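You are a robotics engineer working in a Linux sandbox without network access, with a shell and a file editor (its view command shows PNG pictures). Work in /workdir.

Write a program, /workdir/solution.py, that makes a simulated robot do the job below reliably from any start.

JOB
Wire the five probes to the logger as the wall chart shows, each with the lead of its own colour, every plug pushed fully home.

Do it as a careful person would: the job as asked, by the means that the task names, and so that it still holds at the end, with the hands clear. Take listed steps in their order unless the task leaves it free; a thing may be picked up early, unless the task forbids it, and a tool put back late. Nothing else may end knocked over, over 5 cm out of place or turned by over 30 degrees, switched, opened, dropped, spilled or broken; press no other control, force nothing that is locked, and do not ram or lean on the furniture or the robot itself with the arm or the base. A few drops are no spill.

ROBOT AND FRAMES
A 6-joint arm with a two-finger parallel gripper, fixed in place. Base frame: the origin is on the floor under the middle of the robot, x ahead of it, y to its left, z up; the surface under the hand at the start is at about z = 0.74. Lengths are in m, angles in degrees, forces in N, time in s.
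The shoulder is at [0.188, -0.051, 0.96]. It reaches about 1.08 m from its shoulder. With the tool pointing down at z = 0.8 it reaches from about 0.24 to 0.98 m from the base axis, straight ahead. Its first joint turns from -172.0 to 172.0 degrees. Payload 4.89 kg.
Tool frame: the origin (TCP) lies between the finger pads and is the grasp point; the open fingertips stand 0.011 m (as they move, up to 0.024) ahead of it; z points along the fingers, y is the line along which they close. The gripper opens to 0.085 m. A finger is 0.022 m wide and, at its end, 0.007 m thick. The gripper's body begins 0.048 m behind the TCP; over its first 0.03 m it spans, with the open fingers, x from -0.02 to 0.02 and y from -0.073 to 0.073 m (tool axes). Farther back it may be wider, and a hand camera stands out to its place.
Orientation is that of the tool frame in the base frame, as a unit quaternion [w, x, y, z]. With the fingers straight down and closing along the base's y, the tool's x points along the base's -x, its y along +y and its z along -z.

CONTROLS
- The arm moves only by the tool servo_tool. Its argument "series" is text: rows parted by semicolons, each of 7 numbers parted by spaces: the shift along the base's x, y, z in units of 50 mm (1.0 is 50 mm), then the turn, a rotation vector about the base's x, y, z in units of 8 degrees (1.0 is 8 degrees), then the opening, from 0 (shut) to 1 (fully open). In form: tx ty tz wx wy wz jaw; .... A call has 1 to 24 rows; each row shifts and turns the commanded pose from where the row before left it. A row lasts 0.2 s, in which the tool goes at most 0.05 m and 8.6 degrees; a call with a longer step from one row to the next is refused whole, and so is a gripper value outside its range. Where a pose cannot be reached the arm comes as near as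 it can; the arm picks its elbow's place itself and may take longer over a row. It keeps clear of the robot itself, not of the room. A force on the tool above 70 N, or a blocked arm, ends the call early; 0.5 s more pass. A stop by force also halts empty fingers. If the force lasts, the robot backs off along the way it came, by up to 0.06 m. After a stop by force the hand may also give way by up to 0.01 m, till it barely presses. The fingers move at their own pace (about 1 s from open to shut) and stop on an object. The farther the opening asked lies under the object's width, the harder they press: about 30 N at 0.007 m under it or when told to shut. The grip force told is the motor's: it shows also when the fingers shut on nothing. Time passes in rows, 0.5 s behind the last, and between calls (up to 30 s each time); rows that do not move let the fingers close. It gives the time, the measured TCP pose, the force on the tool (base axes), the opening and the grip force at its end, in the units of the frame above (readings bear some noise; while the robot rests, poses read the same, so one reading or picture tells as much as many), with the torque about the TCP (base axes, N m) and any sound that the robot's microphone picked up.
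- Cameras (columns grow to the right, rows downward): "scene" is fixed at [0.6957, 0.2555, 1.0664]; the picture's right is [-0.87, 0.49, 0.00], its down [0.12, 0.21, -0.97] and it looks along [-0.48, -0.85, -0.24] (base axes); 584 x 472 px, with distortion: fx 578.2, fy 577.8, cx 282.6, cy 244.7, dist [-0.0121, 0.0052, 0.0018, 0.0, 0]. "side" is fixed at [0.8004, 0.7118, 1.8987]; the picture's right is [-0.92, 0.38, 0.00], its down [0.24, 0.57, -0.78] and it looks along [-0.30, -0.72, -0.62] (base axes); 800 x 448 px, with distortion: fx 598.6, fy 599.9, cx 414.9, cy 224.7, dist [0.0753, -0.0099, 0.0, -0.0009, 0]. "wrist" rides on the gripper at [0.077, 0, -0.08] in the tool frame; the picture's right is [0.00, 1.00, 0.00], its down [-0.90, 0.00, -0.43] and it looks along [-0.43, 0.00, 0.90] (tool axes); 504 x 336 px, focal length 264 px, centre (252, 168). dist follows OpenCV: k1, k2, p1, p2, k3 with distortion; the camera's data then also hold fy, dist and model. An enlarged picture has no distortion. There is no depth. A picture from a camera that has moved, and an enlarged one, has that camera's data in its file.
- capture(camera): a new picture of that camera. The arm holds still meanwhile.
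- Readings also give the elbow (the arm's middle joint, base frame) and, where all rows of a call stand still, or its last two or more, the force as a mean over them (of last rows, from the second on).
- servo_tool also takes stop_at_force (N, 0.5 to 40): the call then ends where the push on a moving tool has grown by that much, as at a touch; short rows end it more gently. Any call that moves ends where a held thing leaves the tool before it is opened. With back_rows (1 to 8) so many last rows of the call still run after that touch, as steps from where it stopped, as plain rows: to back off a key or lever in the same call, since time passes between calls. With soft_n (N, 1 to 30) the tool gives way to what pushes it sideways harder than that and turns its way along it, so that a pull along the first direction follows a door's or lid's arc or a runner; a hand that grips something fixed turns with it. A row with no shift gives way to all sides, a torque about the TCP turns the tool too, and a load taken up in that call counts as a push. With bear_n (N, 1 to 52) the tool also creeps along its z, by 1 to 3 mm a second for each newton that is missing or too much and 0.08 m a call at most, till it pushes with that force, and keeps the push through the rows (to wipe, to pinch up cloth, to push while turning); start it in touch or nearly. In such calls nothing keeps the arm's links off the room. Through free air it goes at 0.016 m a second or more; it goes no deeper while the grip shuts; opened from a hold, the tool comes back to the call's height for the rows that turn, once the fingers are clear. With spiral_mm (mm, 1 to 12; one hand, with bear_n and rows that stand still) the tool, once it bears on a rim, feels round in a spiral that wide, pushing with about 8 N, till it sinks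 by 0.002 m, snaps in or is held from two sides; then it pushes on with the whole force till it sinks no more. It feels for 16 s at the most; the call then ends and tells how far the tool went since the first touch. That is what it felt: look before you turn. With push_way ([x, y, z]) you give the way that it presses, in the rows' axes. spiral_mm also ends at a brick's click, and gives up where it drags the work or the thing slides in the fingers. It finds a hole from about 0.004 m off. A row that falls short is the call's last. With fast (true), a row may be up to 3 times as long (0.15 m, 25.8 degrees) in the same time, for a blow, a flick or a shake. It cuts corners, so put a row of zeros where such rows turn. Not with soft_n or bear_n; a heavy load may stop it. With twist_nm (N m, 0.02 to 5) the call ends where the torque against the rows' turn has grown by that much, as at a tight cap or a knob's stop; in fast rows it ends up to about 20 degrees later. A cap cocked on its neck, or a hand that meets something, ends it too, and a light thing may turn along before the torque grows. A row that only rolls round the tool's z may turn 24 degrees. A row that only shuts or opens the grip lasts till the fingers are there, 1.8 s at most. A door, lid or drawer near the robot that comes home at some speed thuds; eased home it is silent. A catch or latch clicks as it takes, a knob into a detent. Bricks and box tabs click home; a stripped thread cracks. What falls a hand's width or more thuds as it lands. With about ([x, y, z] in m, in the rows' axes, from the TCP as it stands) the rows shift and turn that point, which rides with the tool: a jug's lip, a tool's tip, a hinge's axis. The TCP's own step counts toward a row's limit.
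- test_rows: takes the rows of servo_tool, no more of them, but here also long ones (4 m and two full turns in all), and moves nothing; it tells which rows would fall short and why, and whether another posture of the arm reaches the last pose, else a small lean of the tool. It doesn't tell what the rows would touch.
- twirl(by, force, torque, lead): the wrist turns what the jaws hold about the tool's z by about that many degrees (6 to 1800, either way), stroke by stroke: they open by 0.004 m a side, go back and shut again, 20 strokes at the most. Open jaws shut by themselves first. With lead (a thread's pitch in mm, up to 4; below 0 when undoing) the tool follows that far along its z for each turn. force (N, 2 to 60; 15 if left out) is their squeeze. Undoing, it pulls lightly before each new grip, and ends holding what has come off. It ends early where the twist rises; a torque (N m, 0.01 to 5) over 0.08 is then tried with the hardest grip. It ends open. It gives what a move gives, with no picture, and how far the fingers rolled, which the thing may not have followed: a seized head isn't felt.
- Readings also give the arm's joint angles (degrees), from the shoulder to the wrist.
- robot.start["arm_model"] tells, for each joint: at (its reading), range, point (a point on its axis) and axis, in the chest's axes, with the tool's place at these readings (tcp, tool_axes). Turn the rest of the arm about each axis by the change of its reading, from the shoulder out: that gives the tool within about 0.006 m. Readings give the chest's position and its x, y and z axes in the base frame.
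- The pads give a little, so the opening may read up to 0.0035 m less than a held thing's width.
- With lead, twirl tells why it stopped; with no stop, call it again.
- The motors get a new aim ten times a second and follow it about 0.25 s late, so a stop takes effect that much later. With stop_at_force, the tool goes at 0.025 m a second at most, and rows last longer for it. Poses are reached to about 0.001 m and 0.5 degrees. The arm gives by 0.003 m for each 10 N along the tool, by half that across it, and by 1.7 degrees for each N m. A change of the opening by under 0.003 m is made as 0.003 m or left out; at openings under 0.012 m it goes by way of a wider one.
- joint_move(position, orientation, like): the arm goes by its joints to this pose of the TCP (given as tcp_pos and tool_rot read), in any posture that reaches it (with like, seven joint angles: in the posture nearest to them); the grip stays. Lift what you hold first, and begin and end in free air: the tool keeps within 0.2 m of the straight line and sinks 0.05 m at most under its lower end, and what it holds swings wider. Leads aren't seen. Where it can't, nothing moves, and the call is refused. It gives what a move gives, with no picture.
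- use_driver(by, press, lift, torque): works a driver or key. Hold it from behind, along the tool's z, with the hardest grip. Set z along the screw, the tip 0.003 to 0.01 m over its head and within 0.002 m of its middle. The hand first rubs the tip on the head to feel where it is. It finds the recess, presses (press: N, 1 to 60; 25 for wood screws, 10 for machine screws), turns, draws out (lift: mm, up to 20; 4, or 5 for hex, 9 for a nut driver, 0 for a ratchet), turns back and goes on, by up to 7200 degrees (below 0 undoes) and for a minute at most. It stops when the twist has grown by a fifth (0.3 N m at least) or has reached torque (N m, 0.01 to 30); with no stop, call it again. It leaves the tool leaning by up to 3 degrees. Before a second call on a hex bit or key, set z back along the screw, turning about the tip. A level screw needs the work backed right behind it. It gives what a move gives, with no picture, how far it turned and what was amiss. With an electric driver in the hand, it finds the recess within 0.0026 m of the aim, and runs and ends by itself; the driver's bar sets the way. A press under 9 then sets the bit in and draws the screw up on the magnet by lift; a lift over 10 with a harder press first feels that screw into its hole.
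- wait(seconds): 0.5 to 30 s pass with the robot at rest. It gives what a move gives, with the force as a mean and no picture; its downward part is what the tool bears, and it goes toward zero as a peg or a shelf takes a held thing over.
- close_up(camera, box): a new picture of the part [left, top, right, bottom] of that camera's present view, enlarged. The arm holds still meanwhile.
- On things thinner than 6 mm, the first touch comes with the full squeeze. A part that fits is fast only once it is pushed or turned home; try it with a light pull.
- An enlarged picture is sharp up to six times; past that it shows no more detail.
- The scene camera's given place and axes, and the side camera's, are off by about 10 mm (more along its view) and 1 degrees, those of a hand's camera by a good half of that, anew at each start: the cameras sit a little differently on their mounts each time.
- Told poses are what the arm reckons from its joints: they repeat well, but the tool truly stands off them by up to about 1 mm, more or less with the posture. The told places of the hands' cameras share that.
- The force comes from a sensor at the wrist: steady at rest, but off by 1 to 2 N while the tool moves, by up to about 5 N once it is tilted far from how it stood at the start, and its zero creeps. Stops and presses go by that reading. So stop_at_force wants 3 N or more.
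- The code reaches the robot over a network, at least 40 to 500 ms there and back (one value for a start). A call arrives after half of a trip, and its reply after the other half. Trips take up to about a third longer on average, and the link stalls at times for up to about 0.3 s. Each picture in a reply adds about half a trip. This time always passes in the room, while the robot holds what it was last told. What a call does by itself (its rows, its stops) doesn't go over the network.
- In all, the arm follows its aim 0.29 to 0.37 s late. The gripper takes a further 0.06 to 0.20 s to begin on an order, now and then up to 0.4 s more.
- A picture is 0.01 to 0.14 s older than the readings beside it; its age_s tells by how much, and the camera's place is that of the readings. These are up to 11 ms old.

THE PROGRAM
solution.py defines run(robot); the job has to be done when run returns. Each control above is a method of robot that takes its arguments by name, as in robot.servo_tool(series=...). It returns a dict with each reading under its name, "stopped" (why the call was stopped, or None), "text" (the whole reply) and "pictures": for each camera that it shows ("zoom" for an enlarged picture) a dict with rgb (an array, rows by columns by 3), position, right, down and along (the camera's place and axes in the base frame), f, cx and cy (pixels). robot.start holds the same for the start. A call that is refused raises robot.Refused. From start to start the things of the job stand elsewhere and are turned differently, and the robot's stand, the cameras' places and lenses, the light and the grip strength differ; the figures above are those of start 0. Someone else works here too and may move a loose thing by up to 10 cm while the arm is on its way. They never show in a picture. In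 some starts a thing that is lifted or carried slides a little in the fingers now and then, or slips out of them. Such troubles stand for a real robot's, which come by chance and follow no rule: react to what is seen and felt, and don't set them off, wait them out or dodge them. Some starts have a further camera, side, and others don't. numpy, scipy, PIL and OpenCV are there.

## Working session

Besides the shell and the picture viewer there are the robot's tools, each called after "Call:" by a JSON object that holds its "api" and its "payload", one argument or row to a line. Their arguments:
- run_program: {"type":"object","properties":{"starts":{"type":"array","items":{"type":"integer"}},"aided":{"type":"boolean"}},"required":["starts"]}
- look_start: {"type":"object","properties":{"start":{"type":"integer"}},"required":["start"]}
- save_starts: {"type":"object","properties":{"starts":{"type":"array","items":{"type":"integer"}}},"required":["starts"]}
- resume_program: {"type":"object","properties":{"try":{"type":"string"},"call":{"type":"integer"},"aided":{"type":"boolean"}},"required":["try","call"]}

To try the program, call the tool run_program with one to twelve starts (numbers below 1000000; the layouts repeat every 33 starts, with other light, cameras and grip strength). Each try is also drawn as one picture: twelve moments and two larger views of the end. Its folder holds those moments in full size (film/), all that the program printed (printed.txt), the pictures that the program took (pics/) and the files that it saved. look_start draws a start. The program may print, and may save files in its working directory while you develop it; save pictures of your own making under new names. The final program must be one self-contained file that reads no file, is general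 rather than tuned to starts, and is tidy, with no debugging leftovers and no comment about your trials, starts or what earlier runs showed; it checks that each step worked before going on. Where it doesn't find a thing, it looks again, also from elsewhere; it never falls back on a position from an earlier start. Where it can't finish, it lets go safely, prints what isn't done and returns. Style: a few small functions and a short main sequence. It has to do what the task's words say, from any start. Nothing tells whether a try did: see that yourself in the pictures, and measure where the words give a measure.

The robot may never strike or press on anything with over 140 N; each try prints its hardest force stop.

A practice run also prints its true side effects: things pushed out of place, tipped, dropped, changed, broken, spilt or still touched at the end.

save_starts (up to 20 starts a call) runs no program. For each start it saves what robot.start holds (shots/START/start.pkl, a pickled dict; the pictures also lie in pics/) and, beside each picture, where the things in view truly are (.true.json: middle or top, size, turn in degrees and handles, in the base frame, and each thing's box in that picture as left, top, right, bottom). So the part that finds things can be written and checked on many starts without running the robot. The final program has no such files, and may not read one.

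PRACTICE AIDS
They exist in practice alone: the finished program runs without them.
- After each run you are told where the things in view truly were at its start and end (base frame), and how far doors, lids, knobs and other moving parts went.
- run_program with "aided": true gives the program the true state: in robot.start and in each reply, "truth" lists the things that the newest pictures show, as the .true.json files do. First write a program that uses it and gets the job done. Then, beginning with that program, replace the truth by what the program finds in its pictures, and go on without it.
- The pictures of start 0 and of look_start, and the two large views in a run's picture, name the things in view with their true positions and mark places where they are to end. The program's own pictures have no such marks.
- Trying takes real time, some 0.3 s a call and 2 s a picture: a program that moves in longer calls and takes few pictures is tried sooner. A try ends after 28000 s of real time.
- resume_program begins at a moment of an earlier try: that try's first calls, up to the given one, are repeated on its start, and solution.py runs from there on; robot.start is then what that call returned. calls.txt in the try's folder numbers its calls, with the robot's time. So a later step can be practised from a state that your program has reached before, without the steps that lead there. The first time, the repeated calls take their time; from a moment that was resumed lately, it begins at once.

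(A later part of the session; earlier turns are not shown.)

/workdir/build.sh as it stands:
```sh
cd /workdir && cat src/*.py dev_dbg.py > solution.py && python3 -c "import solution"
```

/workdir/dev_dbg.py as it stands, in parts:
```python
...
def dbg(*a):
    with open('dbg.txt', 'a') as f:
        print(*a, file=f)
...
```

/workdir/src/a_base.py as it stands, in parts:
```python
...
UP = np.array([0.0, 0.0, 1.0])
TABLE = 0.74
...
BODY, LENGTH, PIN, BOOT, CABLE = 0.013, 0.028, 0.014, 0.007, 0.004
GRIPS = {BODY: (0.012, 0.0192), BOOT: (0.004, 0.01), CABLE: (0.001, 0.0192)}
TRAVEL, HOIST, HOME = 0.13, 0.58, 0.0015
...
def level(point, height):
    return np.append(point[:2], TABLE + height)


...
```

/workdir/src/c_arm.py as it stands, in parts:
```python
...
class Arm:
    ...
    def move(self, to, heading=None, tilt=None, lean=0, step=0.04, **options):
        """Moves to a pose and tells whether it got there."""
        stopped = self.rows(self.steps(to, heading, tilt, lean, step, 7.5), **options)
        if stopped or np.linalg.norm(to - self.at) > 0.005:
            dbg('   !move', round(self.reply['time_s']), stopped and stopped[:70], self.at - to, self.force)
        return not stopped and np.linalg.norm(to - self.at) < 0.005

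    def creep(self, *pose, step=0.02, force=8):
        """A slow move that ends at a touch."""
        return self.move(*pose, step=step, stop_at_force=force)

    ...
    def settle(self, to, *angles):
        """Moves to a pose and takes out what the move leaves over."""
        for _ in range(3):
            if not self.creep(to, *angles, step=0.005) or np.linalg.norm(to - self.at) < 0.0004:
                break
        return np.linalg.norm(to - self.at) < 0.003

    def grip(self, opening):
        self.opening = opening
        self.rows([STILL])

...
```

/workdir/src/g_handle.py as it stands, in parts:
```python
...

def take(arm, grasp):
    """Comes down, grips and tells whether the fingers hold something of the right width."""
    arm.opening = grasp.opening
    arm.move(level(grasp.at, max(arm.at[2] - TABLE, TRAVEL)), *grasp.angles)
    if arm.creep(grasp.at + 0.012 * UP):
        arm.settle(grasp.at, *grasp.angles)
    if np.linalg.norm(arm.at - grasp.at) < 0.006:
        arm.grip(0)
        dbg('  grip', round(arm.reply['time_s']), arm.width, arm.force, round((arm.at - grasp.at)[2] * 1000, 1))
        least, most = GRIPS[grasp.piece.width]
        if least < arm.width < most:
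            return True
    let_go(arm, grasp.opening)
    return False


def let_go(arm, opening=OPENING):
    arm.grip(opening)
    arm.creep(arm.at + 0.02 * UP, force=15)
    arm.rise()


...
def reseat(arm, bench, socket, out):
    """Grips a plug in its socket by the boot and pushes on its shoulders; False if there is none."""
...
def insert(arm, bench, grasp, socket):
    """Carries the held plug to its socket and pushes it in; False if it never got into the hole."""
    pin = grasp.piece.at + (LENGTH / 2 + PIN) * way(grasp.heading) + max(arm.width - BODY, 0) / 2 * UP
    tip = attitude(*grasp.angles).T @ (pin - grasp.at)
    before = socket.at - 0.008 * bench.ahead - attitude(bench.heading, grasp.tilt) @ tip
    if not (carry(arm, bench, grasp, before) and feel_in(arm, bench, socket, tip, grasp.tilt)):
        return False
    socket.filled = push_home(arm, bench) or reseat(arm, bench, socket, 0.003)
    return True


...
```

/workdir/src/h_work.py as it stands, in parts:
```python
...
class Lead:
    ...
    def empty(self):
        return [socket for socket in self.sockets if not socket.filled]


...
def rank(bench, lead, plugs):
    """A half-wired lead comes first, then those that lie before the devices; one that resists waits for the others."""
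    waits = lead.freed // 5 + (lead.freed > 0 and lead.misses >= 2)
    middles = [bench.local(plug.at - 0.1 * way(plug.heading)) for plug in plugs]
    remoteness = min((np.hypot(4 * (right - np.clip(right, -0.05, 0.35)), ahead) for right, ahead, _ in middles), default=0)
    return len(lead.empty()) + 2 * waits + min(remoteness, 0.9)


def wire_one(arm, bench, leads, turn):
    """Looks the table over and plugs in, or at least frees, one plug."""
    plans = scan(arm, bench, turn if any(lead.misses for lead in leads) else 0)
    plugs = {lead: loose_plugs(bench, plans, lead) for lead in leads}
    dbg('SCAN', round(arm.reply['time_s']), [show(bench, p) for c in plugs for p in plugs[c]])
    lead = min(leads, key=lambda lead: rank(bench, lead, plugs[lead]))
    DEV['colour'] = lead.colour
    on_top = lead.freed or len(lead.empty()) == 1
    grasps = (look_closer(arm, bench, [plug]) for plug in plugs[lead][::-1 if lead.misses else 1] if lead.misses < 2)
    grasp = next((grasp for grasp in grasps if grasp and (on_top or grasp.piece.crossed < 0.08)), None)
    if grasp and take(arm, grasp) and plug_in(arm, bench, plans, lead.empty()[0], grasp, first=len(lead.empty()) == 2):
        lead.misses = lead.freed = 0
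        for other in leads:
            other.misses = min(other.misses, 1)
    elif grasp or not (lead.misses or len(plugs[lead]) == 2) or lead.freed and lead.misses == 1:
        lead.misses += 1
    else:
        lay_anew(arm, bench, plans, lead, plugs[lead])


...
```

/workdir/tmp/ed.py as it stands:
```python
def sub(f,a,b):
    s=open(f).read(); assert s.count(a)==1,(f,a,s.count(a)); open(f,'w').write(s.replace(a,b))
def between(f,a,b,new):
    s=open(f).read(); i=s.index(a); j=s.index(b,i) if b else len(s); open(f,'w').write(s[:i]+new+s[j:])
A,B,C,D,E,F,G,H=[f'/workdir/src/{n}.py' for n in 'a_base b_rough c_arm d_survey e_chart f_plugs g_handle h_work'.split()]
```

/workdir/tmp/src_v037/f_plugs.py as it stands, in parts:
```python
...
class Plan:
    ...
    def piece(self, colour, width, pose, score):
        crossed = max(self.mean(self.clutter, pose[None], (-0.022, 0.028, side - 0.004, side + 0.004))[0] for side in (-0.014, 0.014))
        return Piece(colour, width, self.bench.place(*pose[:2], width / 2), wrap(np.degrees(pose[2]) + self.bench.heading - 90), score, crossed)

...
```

```bash
cd /workdir && sed -n 1,400p runs/043_start57/calls.txt | awk 'NR>=150 && NR<=260' | cut -c1-170; ls runs/043_start57/pics | wc -l; ls runs/043_start57/film
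```

```text
150 302.9 s servo_tool
151 303.9 s servo_tool
152 305.5 s servo_tool
153 311.4 s servo_tool
154 319.4 s servo_tool
155 330.4 s servo_tool
156 346.0 s servo_tool
157 351.6 s servo_tool
158 354.2 s servo_tool
159 356.8 s servo_tool
160 360.9 s servo_tool
161 362.6 s servo_tool
162 365.2 s servo_tool
163 366.2 s servo_tool
164 367.2 s servo_tool
165 371.5 s servo_tool
166 375.0 s servo_tool
167 376.6 s servo_tool
168 378.2 s servo_tool
169 379.2 s servo_tool
170 381.8 s servo_tool
171 382.0 s capture
172 384.6 s servo_tool
173 384.8 s capture
174 388.2 s servo_tool
175 388.4 s capture
176 389.4 s test_rows
177 389.6 s test_rows
178 393.9 s servo_tool
179 394.1 s capture
180 394.5 s test_rows
181 394.7 s test_rows
182 395.7 s servo_tool
183 400.1 s servo_tool
184 401.5 s servo_tool
185 402.9 s servo_tool
186 404.9 s servo_tool
187 407.8 s servo_tool
188 414.9 s servo_tool
189 418.6 s servo_tool
190 419.6 s servo_tool
191 420.6 s servo_tool
192 421.6 s servo_tool
193 425.8 s servo_tool
194 428.9 s servo_tool
195 430.3 s servo_tool
196 431.9 s servo_tool
197 433.1 s servo_tool
198 434.8 s servo_tool
199 438.1 s servo_tool
200 439.5 s servo_tool
201 440.5 s servo_tool
202 441.7 s servo_tool
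203 443.1 s servo_tool
204 444.3 s servo_tool
205 445.9 s servo_tool
206 447.1 s servo_tool
207 450.4 s servo_tool
208 450.6 s capture
209 453.3 s servo_tool
210 453.5 s capture
211 456.2 s servo_tool
212 456.4 s capture
213 460.2 s servo_tool
214 469.2 s servo_tool
215 470.7 s servo_tool
216 471.7 s servo_tool
217 472.7 s servo_tool
218 474.1 s servo_tool
219 477.3 s servo_tool
220 482.9 s servo_tool
221 486.6 s servo_tool
222 494.6 s servo_tool
223 501.5 s servo_tool
224 517.1 s servo_tool
225 519.7 s servo_tool
226 520.8 s servo_tool
227 525.1 s servo_tool
228 528.8 s servo_tool
229 530.4 s servo_tool
230 532.0 s servo_tool
231 533.0 s servo_tool
232 535.6 s servo_tool
233 535.8 s capture
234 538.5 s servo_tool
235 538.7 s capture
236 541.2 s servo_tool
237 541.4 s capture
238 544.9 s servo_tool
239 545.1 s capture
240 547.6 s servo_tool
241 547.9 s capture
242 550.4 s servo_tool
243 550.6 s capture
244 553.1 s servo_tool
245 553.3 s capture
246 556.7 s servo_tool
247 556.9 s capture
248 559.5 s servo_tool
249 559.7 s capture
250 561.2 s test_rows
251 561.4 s test_rows
252 565.9 s servo_tool
253 566.0 s capture
254 566.4 s test_rows
255 566.6 s test_rows
256 567.6 s servo_tool
257 572.1 s servo_tool
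258 573.5 s servo_tool
259 574.9 s servo_tool
260 580.7 s servo_tool
282
00_0s.png
01_37s.png
02_97s.png
03_146s.png
04_251s.png
05_352s.png
06_550s.png
07_756s.png
08_934s.png
09_1092s.png
10_1361s.png
11_1558s.png
```

```bash
cd /workdir && cp -r src tmp/src_v043 && python3 - <<'EOF'
exec(open('tmp/ed.py').read())
sub(A,'BOOT: (0.004, 0.01)','BOOT: (0.004, 0.0145)')
between(G,'def take(arm, grasp):','def let_go','''def come_down(arm, grasp):
    """Brings the open fingers round a piece; False if they land on something, such as a cable lying across a plug."""
    arm.opening = grasp.opening
    arm.move(level(grasp.at, max(arm.at[2] - TABLE, TRAVEL)), *grasp.angles)
    if not arm.creep(grasp.at + 0.012 * UP):
        return False
    unloaded = arm.force
    arm.settle(grasp.at, *grasp.angles)
    short, load = np.linalg.norm(arm.at - grasp.at), np.linalg.norm(arm.force - unloaded)
    dbg('  down', round(short * 1000, 1), round(load, 1), bool(arm.reply['stopped']))
    return short < 0.006 if grasp.piece.width == CABLE else short < 0.002 and load < 4


def take(arm, grasp):
    """Comes down, grips and tells whether the fingers hold something of the right width."""
    if come_down(arm, grasp):
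        arm.grip(0)
        dbg('  grip', round(arm.reply['time_s']), arm.width, arm.force, round((arm.at - grasp.at)[2] * 1000, 1), arm.reply['stopped'] or '')
        least, most = GRIPS[grasp.piece.width]
        if least < arm.width < most:
            return True
    let_go(arm, grasp.opening)
    return False


''')
sub(G,'reseat(arm, bench, socket, 0.003)','reseat(arm, bench, socket, 0.005)')
sub(H,'''    waits = lead.freed // 5 + (lead.freed > 0 and lead.misses >= 2)
''','''    waits = lead.freed // 5 + (lead.freed > 0 and lead.misses >= 2 and len(lead.empty()) == 2)
''')
sub(H,'''    on_top = lead.freed or len(lead.empty()) == 1
''','')
sub(H,'''    grasp = next((grasp for grasp in grasps if grasp and (on_top or grasp.piece.crossed < 0.08)), None)
''','''    grasp = next((grasp for grasp in grasps if grasp and lies_free(lead, grasp.piece)), None)
''')
sub(H,'''def wire_one(''','''def lies_free(lead, plug):
    """Whether a plug has no cable beside it, or is seen whole and belongs to a lead that has been laid on top."""
    on_top = lead.freed or len(lead.empty()) == 1
    return plug.crossed < 0.08 or on_top and plug.score > 0.85 - 0.05 * lead.freed


def wire_one(''')
EOF
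sed -n 1,60p tmp/show.py; cat tmp/mkexp.py
```

```text
import sys,re
d=sys.argv[1]; a=int(sys.argv[2]) if len(sys.argv)>2 else 0; b=int(sys.argv[3]) if len(sys.argv)>3 else 999
cyc=[]; outs=[]
for l in open(d+'/dbg.txt'):
    l=re.sub(r'\s+',' ',l.strip()).replace("'","").replace('[ ','[').replace(' ]',']').replace('stopped in row ','r')
    l=re.sub(r': the force on the tool changed by as much as was as\w*','F',l).replace('it sank and bears again, or is held from t','sank')
    l=re.sub(r'(\d\.\d)\d+(?=[ \]])',r'\1',l) if l.startswith(('push','spiral')) else re.sub(r'(\d\.\d\d\d)\d+(?=[ \]])',r'\1',l) if l.startswith(('!move','set','hoist')) else l
    if l.startswith('out'): outs.append(l); continue
    if l.startswith('push') and cyc[-1][-1].startswith('!move'): cyc[-1].pop()
    if l.startswith('SCAN') or not cyc: cyc.append([])
    cyc[-1].append(l)
n=0; oks=[]
for i,c in enumerate(cyc):
    if not a<=i<=b: continue
    ok=any(l.startswith("push True") for l in c) and not any(l.startswith(("unplug","set",'!move','push False')) for l in c)
    if ok and len(sys.argv)<=2: oks.append(f"{i}:"+[l[5] for l in c if l.startswith('PICK')][0])
    else: print(i,' | '.join(c if len(sys.argv)>2 else [c[0].split('[')[0]]+c[1:]))
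print('OK',*oks)
vals=[(float(l.split()[-2]),float(l.split()[-1]),l) for l in outs]
if vals: print('outs',len(vals),min(v[0] for v in vals),max(v[0] for v in vals),min(v[1] for v in vals),[v[2] for v in vals if abs(v[0])>1.2 or v[1]<0.6])
print(open(d+'/printed.txt').read()[-300:].strip())
import sys,pickle,glob,re,numpy as np
run,main=sys.argv[1],sys.argv[2]
b=pickle.load(open(f'/workdir/runs/{run}/bench.pkl','rb'))
start=int(run.split('start')[1])
s0=pickle.load(open(f'/workdir/shots/{start%33}/start.pkl','rb'))
src=''.join(open(f).read() for f in sorted(glob.glob('/workdir/src/*.py')))+open('/workdir/dev_dbg.py').read()
tl=lambda d:{k:np.asarray(v).tolist() for k,v in d.items()}
src+=f"""
BENCH={tl(b)!r}
def resume(robot):
    robot.start.setdefault('arm_model',{tl(s0['arm_model'])!r})
    arm = Arm(robot)
    arm.mount = np.array(BENCH['mount'])
    return arm, Bench(np.array(BENCH['probes']), np.array(BENCH['ports']))
"""+open(main).read()
open('/workdir/solution.py','w').write(src)
```

```bash
cd /workdir && sh build.sh
```

```text
(no output)
```

Call:
{"api": "run_program", "payload": {
  "starts": [54,59,60,62,64,65,90,112,103,84,99,96]
}}

```text
start 54: the program ran to its end; ended at 863 s after 384 calls; force stops 0; side effects: none; picture: runs/049_start54/film.png
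truly, at the start (base frame, m): red lead middle [0.169, -0.51, 0.743]; red plug middle [0.111, -0.666, 0.746], turned -126.0 degrees; red plug middle [0.095, -0.608, 0.746], turned -112.0 degrees; yellow lead middle [0.279, -0.565, 0.79]; yellow plug middle [0.315, -0.425, 0.747], turned -119.0 degrees; yellow plug middle [0.329, -0.483, 0.746], turned 128.0 degrees; blue lead middle [0.471, -0.241, 0.743]; blue plug middle [0.337, -0.14, 0.746], turned 131.0 degrees; blue plug middle [0.395, -0.157, 0.746], turned 94.0 degrees; green lead middle [-0.016, -0.773, 0.743]; green plug middle [-0.13, -0.651, 0.746], turned 128.0 degrees; green plug middle [-0.077, -0.679, 0.746], turned 69.0 degrees; white lead middle [0.309, -0.407, 0.743]; white plug middle [0.354, -0.301, 0.746], turned 110.0 degrees; white plug middle [0.375, -0.357, 0.746], turned -93.0 degrees; clipboard middle [-0.141, -0.877, 0.749], turned -131.0 degrees
truly, at the end (base frame, m): red lead middle [0.3, -0.399, 0.757]; red plug middle [0.243, -0.581, 0.774], turned 29.0 degrees; red plug middle [0.481, -0.344, 0.801], turned -144.0 degrees; yellow lead middle [0.272, -0.457, 0.755]; yellow plug middle [0.448, -0.376, 0.801], turned -132.0 degrees; yellow plug middle [0.178, -0.646, 0.774], turned 45.0 degrees; blue lead middle [0.242, -0.408, 0.756]; blue plug middle [0.416, -0.409, 0.801], turned 24.0 degrees; blue plug middle [0.276, -0.549, 0.774], turned 33.0 degrees; green lead middle [0.187, -0.489, 0.76]; green plug middle [0.383, -0.441, 0.801], turned 159.0 degrees; green plug middle [0.146, -0.679, 0.774], turned 17.0 degrees; white lead middle [0.209, -0.474, 0.757]; white plug middle [0.351, -0.474, 0.801], turned 33.0 degrees; white plug middle [0.211, -0.614, 0.774], turned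 -124.0 degrees
All ten plugs are home.

start 59: the program ran to its end; ended at 793 s after 343 calls; force stops 0; side effects: none; picture: runs/049_start59/film.png
truly, at the start (base frame, m): red lead middle [0.174, -0.594, 0.743]; red plug middle [0.119, -0.751, 0.746], turned -113.0 degrees; red plug middle [0.103, -0.693, 0.746], turned -112.0 degrees; yellow lead middle [0.232, -0.618, 0.743]; yellow plug middle [0.242, -0.452, 0.746], turned 83.0 degrees; yellow plug middle [0.273, -0.503, 0.746], turned 93.0 degrees; blue lead middle [0.594, -0.299, 0.743]; blue plug middle [0.43, -0.265, 0.746], turned 163.0 degrees; blue plug middle [0.485, -0.241, 0.746], turned 135.0 degrees; green lead middle [0.122, -0.94, 0.743]; green plug middle [0.051, -0.82, 0.746], turned 167.0 degrees; green plug middle [0.111, -0.828, 0.746], turned -113.0 degrees; white lead middle [0.327, -0.495, 0.743]; white plug middle [0.313, -0.328, 0.746], turned 88.0 degrees; white plug middle [0.343, -0.38, 0.746], turned 59.0 degrees; clipboard middle [-0.106, -0.983, 0.749], turned -131.0 degrees
truly, at the end (base frame, m): red lead middle [0.345, -0.52, 0.757]; red plug middle [0.279, -0.687, 0.774], turned -123.0 degrees; red plug middle [0.516, -0.45, 0.801], turned -130.0 degrees; yellow lead middle [0.292, -0.558, 0.756]; yellow plug middle [0.484, -0.482, 0.801], turned -130.0 degrees; yellow plug middle [0.214, -0.752, 0.774], turned 10.0 degrees; blue lead middle [0.296, -0.525, 0.759]; blue plug middle [0.311, -0.655, 0.774], turned -61.0 degrees; blue plug middle [0.451, -0.515, 0.801], turned -137.0 degrees; green lead middle [0.249, -0.589, 0.759]; green plug middle [0.418, -0.547, 0.801], turned -102.0 degrees; green plug middle [0.181, -0.785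, 0.774], turned -129.0 degrees; white lead middle [0.271, -0.555, 0.76]; white plug middle [0.246, -0.72, 0.774], turned 146.0 degrees; white plug middle [0.386, -0.58, 0.801], turned -150.0 degrees
All ten plugs are home.

start 60: the program ran to its end; ended at 975 s after 457 calls; force stops 0; side effects: none; picture: runs/049_start60/film.png
truly, at the start (base frame, m): red lead middle [0.237, -0.557, 0.743]; red plug middle [0.189, -0.717, 0.746], turned 176.0 degrees; red plug middle [0.17, -0.66, 0.746], turned 178.0 degrees; yellow lead middle [0.302, -0.426, 0.743]; yellow plug middle [0.45, -0.349, 0.746], turned 3.0 degrees; yellow plug middle [0.422, -0.403, 0.746], turned -143.0 degrees; blue lead middle [0.701, -0.311, 0.743]; blue plug middle [0.544, -0.256, 0.746], turned 155.0 degrees; blue plug middle [0.601, -0.239, 0.746], turned 128.0 degrees; green lead middle [0.192, -0.841, 0.743]; green plug middle [0.073, -0.724, 0.746], turned 146.0 degrees; green plug middle [0.133, -0.734, 0.746], turned 111.0 degrees; white lead middle [0.432, -0.443, 0.743]; white plug middle [0.592, -0.398, 0.746], turned 19.0 degrees; white plug middle [0.554, -0.445, 0.746], turned -15.0 degrees
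truly, at the end (base frame, m): red lead middle [0.432, -0.459, 0.755]; red plug middle [0.622, -0.414, 0.801], turned -130.0 degrees; red plug middle [0.385, -0.652, 0.774], turned 26.0 degrees; yellow lead middle [0.401, -0.53, 0.769]; yellow plug middle [0.59, -0.447, 0.801], turned 60.0 degrees; yellow plug middle [0.32, -0.717, 0.774], turned 43.0 degrees; blue lead middle [0.418, -0.49, 0.758]; blue plug middle [0.417, -0.619, 0.774], turned 31.0 degrees; blue plug middle [0.557, -0.479, 0.801], turned -134.0 degrees; green lead middle [0.332, -0.552, 0.762]; green plug middle [0.525, -0.512, 0.801], turned -129.0 degrees; green plug middle [0.287, -0.749, 0.774], turned 16.0 degrees; white lead middle [0.353, -0.544, 0.762]; white plug middle [0.352, -0.684, 0.774], turned -146.0 degrees; white plug middle [0.492, -0.544, 0.801], turned 59.0 degrees
All ten plugs are home.

start 62: the program ran to its end; ended at 907 s after 385 calls; force stops 0; side effects: none; picture: runs/049_start62/film.png
truly, at the start (base frame, m): red lead middle [0.171, -0.584, 0.757]; red plug middle [0.141, -0.655, 0.746], turned -51.0 degrees; red plug middle [0.155, -0.596, 0.746], turned 17.0 degrees; yellow lead middle [0.16, -0.343, 0.743]; yellow plug middle [0.311, -0.272, 0.746], turned -2.0 degrees; yellow plug middle [0.281, -0.325, 0.746], turned 38.0 degrees; blue lead middle [0.62, -0.197, 0.743]; blue plug middle [0.475, -0.114, 0.746], turned 145.0 degrees; blue plug middle [0.535, -0.108, 0.746], turned 117.0 degrees; green lead middle [0.076, -0.824, 0.743]; green plug middle [-0.056, -0.724, 0.746], turned 107.0 degrees; green plug middle [0.003, -0.739, 0.746], turned 37.0 degrees; white lead middle [0.353, -0.388, 0.743]; white plug middle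 [0.43, -0.245, 0.746], turned 72.0 degrees; white plug middle [0.445, -0.303, 0.746], turned 44.0 degrees
truly, at the end (base frame, m): red lead middle [0.303, -0.411, 0.763]; red plug middle [0.243, -0.581, 0.774], turned -89.0 degrees; red plug middle [0.481, -0.344, 0.801], turned -135.0 degrees; yellow lead middle [0.258, -0.457, 0.764]; yellow plug middle [0.178, -0.646, 0.774], turned 65.0 degrees; yellow plug middle [0.448, -0.376, 0.801], turned -2.0 degrees; blue lead middle [0.279, -0.382, 0.761]; blue plug middle [0.416, -0.409, 0.801], turned 119.0 degrees; blue plug middle [0.276, -0.549, 0.774], turned 99.0 degrees; green lead middle [0.195, -0.479, 0.756]; green plug middle [0.383, -0.441, 0.801], turned 23.0 degrees; green plug middle [0.146, -0.679, 0.774], turned 42.0 degrees; white lead middle [0.21, -0.471, 0.771]; white plug middle [0.351, -0.474, 0.801], turned 18.0 degrees; white plug middle [0.211, -0.614, 0.774], turned -71.0 degrees
All ten plugs are home.

start 64: the program ran to its end; ended at 719 s after 349 calls; force stops 0; side effects: none; picture: runs/049_start64/film.png
truly, at the start (base frame, m): red lead middle [0.27, -0.592, 0.743]; red plug middle [0.135, -0.69, 0.746], turned 65.0 degrees; red plug middle [0.164, -0.637, 0.746], turned -179.0 degrees; yellow lead middle [0.144, -0.484, 0.743]; yellow plug middle [0.247, -0.353, 0.746], turned 25.0 degrees; yellow plug middle [0.244, -0.413, 0.746], turned 65.0 degrees; blue lead middle [0.65, -0.343, 0.743]; blue plug middle [0.611, -0.213, 0.746], turned 134.0 degrees; blue plug middle [0.668, -0.233, 0.746], turned -103.0 degrees; green lead middle [0.126, -0.753, 0.743]; green plug middle [0.008, -0.648, 0.746], turned 160.0 degrees; green plug middle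 [0.068, -0.64, 0.746], turned 108.0 degrees; white lead middle [0.294, -0.417, 0.743]; white plug middle [0.339, -0.256, 0.746], turned 85.0 degrees; white plug middle [0.359, -0.313, 0.746], turned 50.0 degrees; clipboard middle [-0.106, -0.912, 0.749], turned -131.0 degrees
truly, at the end (base frame, m): red lead middle [0.344, -0.451, 0.768]; red plug middle [0.279, -0.617, 0.774], turned -155.0 degrees; red plug middle [0.516, -0.379, 0.801], turned -124.0 degrees; yellow lead middle [0.295, -0.481, 0.758]; yellow plug middle [0.484, -0.412, 0.801], turned -133.0 degrees; yellow plug middle [0.214, -0.682, 0.774], turned 29.0 degrees; blue lead middle [0.321, -0.418, 0.758]; blue plug middle [0.451, -0.444, 0.801], turned -80.0 degrees; blue plug middle [0.311, -0.584, 0.774], turned 57.0 degrees; green lead middle [0.239, -0.512, 0.758]; green plug middle [0.419, -0.477, 0.801], turned -132.0 degrees; green plug middle [0.181, -0.714, 0.774], turned 45.0 degrees; white lead middle [0.277, -0.495, 0.761]; white plug middle [0.246, -0.649, 0.774], turned 115.0 degrees; white plug middle [0.386, -0.509, 0.801], turned 61.0 degrees
All ten plugs are home.

start 65: the program ran to its end; ended at 938 s after 391 calls; force stops 0; side effects: none; picture: runs/049_start65/film.png
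truly, at the start (base frame, m): red lead middle [0.139, -0.694, 0.743]; red plug middle [-0.004, -0.78, 0.746], turned -170.0 degrees; red plug middle [0.02, -0.725, 0.746], turned -146.0 degrees; yellow lead middle [0.01, -0.65, 0.743]; yellow plug middle [0.138, -0.544, 0.746], turned 13.0 degrees; yellow plug middle [0.123, -0.602, 0.746], turned 53.0 degrees; blue lead middle [0.568, -0.473, 0.743]; blue plug middle [0.483, -0.342, 0.746], turned 66.0 degrees; blue plug middle [0.529, -0.381, 0.746], turned 16.0 degrees; green lead middle [0.018, -0.911, 0.743]; green plug middle [-0.129, -0.831, 0.746], turned 162.0 degrees; green plug middle [-0.069, -0.824, 0.746], turned 127.0 degrees; white lead middle [0.311, -0.563, 0.743]; white plug middle [0.39, -0.431, 0.746], turned 122.0 degrees; white plug middle [0.41, -0.487, 0.746], turned 101.0 degrees
truly, at the end (base frame, m): red lead middle [0.268, -0.59, 0.767]; red plug middle [0.208, -0.758, 0.774], turned -165.0 degrees; red plug middle [0.445, -0.52, 0.801], turned -134.0 degrees; yellow lead middle [0.216, -0.621, 0.763]; yellow plug middle [0.413, -0.553, 0.801], turned 47.0 degrees; yellow plug middle [0.143, -0.823, 0.774], turned 29.0 degrees; blue lead middle [0.221, -0.579, 0.758]; blue plug middle [0.38, -0.585, 0.801], turned 47.0 degrees; blue plug middle [0.24, -0.726, 0.774], turned 63.0 degrees; green lead middle [0.154, -0.66, 0.762]; green plug middle [0.348, -0.618, 0.801], turned 40.0 degrees; green plug middle [0.11, -0.856, 0.774], turned 47.0 degrees; white lead middle [0.164, -0.623, 0.755]; white plug middle [0.315, -0.651, 0.801], turned 45.0 degrees; white plug middle [0.175, -0.791, 0.774], turned 16.0 degrees
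All ten plugs are home.

start 90: the program ran to its end; ended at 770 s after 351 calls; force stops 0; side effects: none; picture: runs/049_start90/film.png
truly, at the start (base frame, m): red lead middle [0.302, -0.601, 0.743]; red plug middle [0.189, -0.725, 0.746], turned -141.0 degrees; red plug middle [0.208, -0.668, 0.746], turned -155.0 degrees; yellow lead middle [0.08, -0.478, 0.742]; yellow plug middle [0.21, -0.373, 0.746], turned -30.0 degrees; yellow plug middle [0.193, -0.431, 0.746], turned -45.0 degrees; blue lead middle [0.575, -0.273, 0.744]; blue plug middle [0.432, -0.186, 0.746], turned -41.0 degrees; blue plug middle [0.493, -0.185, 0.746], turned 138.0 degrees; green lead middle [0.178, -0.805, 0.743]; green plug middle [0.056, -0.723, 0.746], turned -170.0 degrees; green plug middle [0.11, -0.697, 0.746], turned 136.0 degrees; white lead middle [0.355, -0.354, 0.743]; white plug middle [0.466, -0.229, 0.746], turned -163.0 degrees; white plug middle [0.459, -0.289, 0.746], turned 30.0 degrees
truly, at the end (base frame, m): red lead middle [0.377, -0.481, 0.762]; red plug middle [0.314, -0.652, 0.774], turned 74.0 degrees; red plug middle [0.551, -0.414, 0.801], turned -133.0 degrees; yellow lead middle [0.33, -0.519, 0.759]; yellow plug middle [0.519, -0.447, 0.801], turned 43.0 degrees; yellow plug middle [0.249, -0.717, 0.774], turned 41.0 degrees; blue lead middle [0.353, -0.474, 0.765]; blue plug middle [0.346, -0.619, 0.774], turned -128.0 degrees; blue plug middle [0.486, -0.479, 0.801], turned -127.0 degrees; green lead middle [0.271, -0.551, 0.758]; green plug middle [0.454, -0.512, 0.801], turned -101.0 degrees; green plug middle [0.216, -0.75, 0.774], turned 38.0 degrees; white lead middle [0.307, -0.558, 0.761]; white plug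 middle [0.281, -0.684, 0.774], turned -129.0 degrees; white plug middle [0.421, -0.544, 0.801], turned 48.0 degrees
All ten plugs are home.

start 112: the program ran to its end; ended at 991 s after 501 calls; force stops 0; side effects: none; picture: runs/049_start112/film.png
truly, at the start (base frame, m): red lead middle [0.174, -0.614, 0.746]; red plug middle [0.055, -0.731, 0.747], turned 41.0 degrees; red plug middle [0.064, -0.669, 0.747], turned 35.0 degrees; yellow lead middle [0.167, -0.61, 0.744]; yellow plug middle [0.202, -0.445, 0.746], turned 49.0 degrees; yellow plug middle [0.227, -0.506, 0.747], turned -106.0 degrees; blue lead middle [0.53, -0.407, 0.743]; blue plug middle [0.383, -0.325, 0.746], turned 141.0 degrees; blue plug middle [0.443, -0.331, 0.746], turned 110.0 degrees; green lead middle [0.108, -0.674, 0.744]; green plug middle [-0.06, -0.671, 0.746], turned -142.0 degrees; green plug middle [-0.006, -0.637, 0.746], turned -81.0 degrees; white lead middle [0.284, -0.536, 0.743]; white plug middle [0.353, -0.389, 0.746], turned 174.0 degrees; white plug middle [0.367, -0.439, 0.746], turned 47.0 degrees; clipboard middle [-0.141, -1.018, 0.749], turned -131.0 degrees
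truly, at the end (base frame, m): red lead middle [0.313, -0.538, 0.757]; red plug middle [0.243, -0.723, 0.774], turned 31.0 degrees; red plug middle [0.481, -0.485, 0.801], turned -135.0 degrees; yellow lead middle [0.267, -0.596, 0.758]; yellow plug middle [0.448, -0.518, 0.801], turned -130.0 degrees; yellow plug middle [0.178, -0.788, 0.774], turned 57.0 degrees; blue lead middle [0.287, -0.556, 0.784]; blue plug middle [0.276, -0.69, 0.774], turned -135.0 degrees; blue plug middle [0.416, -0.55, 0.801], turned -151.0 degrees; green lead middle [0.189, -0.628, 0.76]; green plug middle [0.383, -0.583, 0.801], turned 29.0 degrees; green plug middle [0.146, -0.82, 0.774], turned 103.0 degrees; white lead middle [0.185, -0.603, 0.755]; white plug middle [0.351, -0.615, 0.801], turned 17.0 degrees; white plug middle [0.211, -0.755, 0.774], turned 58.0 degrees
All ten plugs are home.

start 103: the program ran to its end; ended at 1279 s after 583 calls; force stops 0; side effects: none; picture: runs/049_start103/film.png
truly, at the start (base frame, m): red lead middle [0.151, -0.657, 0.744]; red plug middle [0.027, -0.768, 0.746], turned -56.0 degrees; red plug middle [0.04, -0.708, 0.746], turned 24.0 degrees; yellow lead middle [0.164, -0.616, 0.745]; yellow plug middle [0.183, -0.448, 0.747], turned -108.0 degrees; yellow plug middle [0.21, -0.506, 0.747], turned -99.0 degrees; blue lead middle [0.443, -0.366, 0.743]; blue plug middle [0.318, -0.254, 0.746], turned 128.0 degrees; blue plug middle [0.376, -0.272, 0.746], turned 100.0 degrees; green lead middle [-0.055, -0.853, 0.743]; green plug middle [-0.145, -0.713, 0.746], turned 133.0 degrees; green plug middle [-0.09, -0.735, 0.746], turned 99.0 degrees; white lead middle [0.206, -0.511, 0.743]; white plug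 middle [0.323, -0.391, 0.746], turned 85.0 degrees; white plug middle [0.312, -0.451, 0.746], turned 126.0 degrees
truly, at the end (base frame, m): red lead middle [0.236, -0.614, 0.784]; red plug middle [0.172, -0.722, 0.774], turned 50.0 degrees; red plug middle [0.409, -0.486, 0.8], turned 12.0 degrees; yellow lead middle [0.211, -0.638, 0.773]; yellow plug middle [0.377, -0.518, 0.801], turned -134.0 degrees; yellow plug middle [0.108, -0.786, 0.774], turned -146.0 degrees; blue lead middle [0.224, -0.554, 0.762]; blue plug middle [0.205, -0.69, 0.774], turned -72.0 degrees; blue plug middle [0.345, -0.55, 0.801], turned 47.0 degrees; green lead middle [0.117, -0.624, 0.785]; green plug middle [0.312, -0.583, 0.801], turned 55.0 degrees; green plug middle [0.075, -0.82, 0.774], turned 70.0 degrees; white lead middle [0.127, -0.61, 0.767]; white plug middle [0.28, -0.615, 0.801], turned -142.0 degrees; white plug middle [0.14, -0.755, 0.774], turned 48.0 degrees
All ten plugs are home.

start 84: the program ran to its end; ended at 754 s after 359 calls; force stops 0; side effects: none; picture: runs/049_start84/film.png
truly, at the start (base frame, m): red lead middle [0.211, -0.575, 0.743]; red plug middle [0.085, -0.684, 0.746], turned -150.0 degrees; red plug middle [0.118, -0.633, 0.746], turned -179.0 degrees; yellow lead middle [0.04, -0.469, 0.743]; yellow plug middle [0.202, -0.428, 0.746], turned 6.0 degrees; yellow plug middle [0.163, -0.474, 0.746], turned 28.0 degrees; blue lead middle [0.538, -0.197, 0.743]; blue plug middle [0.372, -0.177, 0.746], turned -166.0 degrees; blue plug middle [0.425, -0.148, 0.746], turned -174.0 degrees; green lead middle [0.006, -0.687, 0.743]; green plug middle [-0.125, -0.59, 0.746], turned 155.0 degrees; green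 plug middle [-0.065, -0.582, 0.746], turned 126.0 degrees; white lead middle [0.224, -0.374, 0.744]; white plug middle [0.328, -0.244, 0.746], turned 107.0 degrees; white plug middle [0.321, -0.304, 0.746], turned 101.0 degrees
truly, at the end (base frame, m): red lead middle [0.279, -0.452, 0.769]; red plug middle [0.208, -0.617, 0.774], turned 58.0 degrees; red plug middle [0.445, -0.379, 0.801], turned -127.0 degrees; yellow lead middle [0.219, -0.48, 0.757]; yellow plug middle [0.413, -0.412, 0.801], turned -131.0 degrees; yellow plug middle [0.143, -0.682, 0.774], turned 6.0 degrees; blue lead middle [0.247, -0.434, 0.759]; blue plug middle [0.24, -0.584, 0.774], turned 101.0 degrees; blue plug middle [0.38, -0.444, 0.801], turned 41.0 degrees; green lead middle [0.162, -0.514, 0.759]; green plug middle [0.348, -0.477, 0.801], turned -144.0 degrees; green plug middle [0.11, -0.714, 0.774], turned 39.0 degrees; white lead middle [0.224, -0.482, 0.763]; white plug middle [0.175, -0.649, 0.774], turned 4.0 degrees; white plug middle [0.315, -0.509, 0.801], turned 55.0 degrees
All ten plugs are home.

start 99: the program ran to its end; ended at 932 s after 403 calls; force stops 0; side effects: none; picture: runs/049_start99/film.png
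truly, at the start (base frame, m): red lead middle [0.206, -0.447, 0.744]; red plug middle [0.167, -0.609, 0.746], turned 84.0 degrees; red plug middle [0.145, -0.553, 0.747], turned 70.0 degrees; yellow lead middle [0.154, -0.464, 0.751]; yellow plug middle [0.205, -0.329, 0.746], turned -56.0 degrees; yellow plug middle [0.231, -0.384, 0.746], turned -39.0 degrees; blue lead middle [0.545, -0.254, 0.743]; blue plug middle [0.378, -0.243, 0.746], turned 171.0 degrees; blue plug middle [0.429, -0.211, 0.746], turned 143.0 degrees; green lead middle [0.065, -0.732, 0.743]; green plug middle [-0.032, -0.601, 0.746], turned 139.0 degrees; green plug middle [0.027, -0.611, 0.746], turned 109.0 degrees; white lead middle [0.286, -0.439, 0.744]; white plug middle [0.422, -0.348, 0.746], turned 87.0 degrees; white plug middle [0.407, -0.4, 0.746], turned 99.0 degrees
truly, at the end (base frame, m): red lead middle [0.304, -0.379, 0.761]; red plug middle [0.481, -0.344, 0.801], turned -124.0 degrees; red plug middle [0.243, -0.581, 0.774], turned 57.0 degrees; yellow lead middle [0.259, -0.471, 0.765]; yellow plug middle [0.448, -0.376, 0.801], turned -132.0 degrees; yellow plug middle [0.178, -0.646, 0.774], turned 44.0 degrees; blue lead middle [0.278, -0.4, 0.77]; blue plug middle [0.276, -0.549, 0.774], turned 175.0 degrees; blue plug middle [0.416, -0.409, 0.801], turned 69.0 degrees; green lead middle [0.214, -0.488, 0.765]; green plug middle [0.146, -0.679, 0.774], turned 17.0 degrees; green plug middle [0.383, -0.441, 0.801], turned -114.0 degrees; white lead middle [0.194, -0.461, 0.757]; white plug middle [0.351, -0.474, 0.801], turned -125.0 degrees; white plug middle [0.211, -0.614, 0.774], turned 12.0 degrees
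All ten plugs are home.

start 96: the program ran to its end; ended at 922 s after 408 calls; force stops 0; side effects: none; picture: runs/049_start96/film.png
truly, at the start (base frame, m): red lead middle [0.171, -0.546, 0.743]; red plug middle [0.043, -0.655, 0.746], turned 169.0 degrees; red plug middle [0.056, -0.587, 0.746], turned 35.0 degrees; yellow lead middle [0.178, -0.574, 0.744]; yellow plug middle [0.185, -0.413, 0.746], turned 120.0 degrees; yellow plug middle [0.195, -0.452, 0.747], turned -89.0 degrees; blue lead middle [0.56, -0.252, 0.743]; blue plug middle [0.419, -0.163, 0.746], turned 142.0 degrees; blue plug middle [0.479, -0.16, 0.746], turned 114.0 degrees; green lead middle [0.016, -0.798, 0.743]; green plug middle [-0.118, -0.699, 0.746], turned 154.0 degrees; green plug middle [-0.057, -0.7, 0.746], turned 119.0 degrees; white lead middle [0.331, -0.533, 0.743]; white plug middle [0.397, -0.391, 0.746], turned 97.0 degrees; white plug middle [0.424, -0.445, 0.746], turned 52.0 degrees; clipboard middle [-0.141, -0.948, 0.749], turned -131.0 degrees
truly, at the end (base frame, m): red lead middle [0.297, -0.462, 0.757]; red plug middle [0.243, -0.652, 0.774], turned -173.0 degrees; red plug middle [0.481, -0.414, 0.801], turned -121.0 degrees; yellow lead middle [0.259, -0.527, 0.77]; yellow plug middle [0.178, -0.717, 0.774], turned -150.0 degrees; yellow plug middle [0.448, -0.447, 0.801], turned -123.0 degrees; blue lead middle [0.279, -0.479, 0.77]; blue plug middle [0.276, -0.619, 0.774], turned -172.0 degrees; blue plug middle [0.416, -0.479, 0.801], turned -136.0 degrees; green lead middle [0.193, -0.551, 0.771]; green plug middle [0.383, -0.512, 0.801], turned 40.0 degrees; green plug middle [0.146, -0.749, 0.774], turned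 125.0 degrees; white lead middle [0.2, -0.518, 0.754]; white plug middle [0.351, -0.544, 0.801], turned -92.0 degrees; white plug middle [0.211, -0.684, 0.774], turned 24.0 degrees
All ten plugs are home.
```

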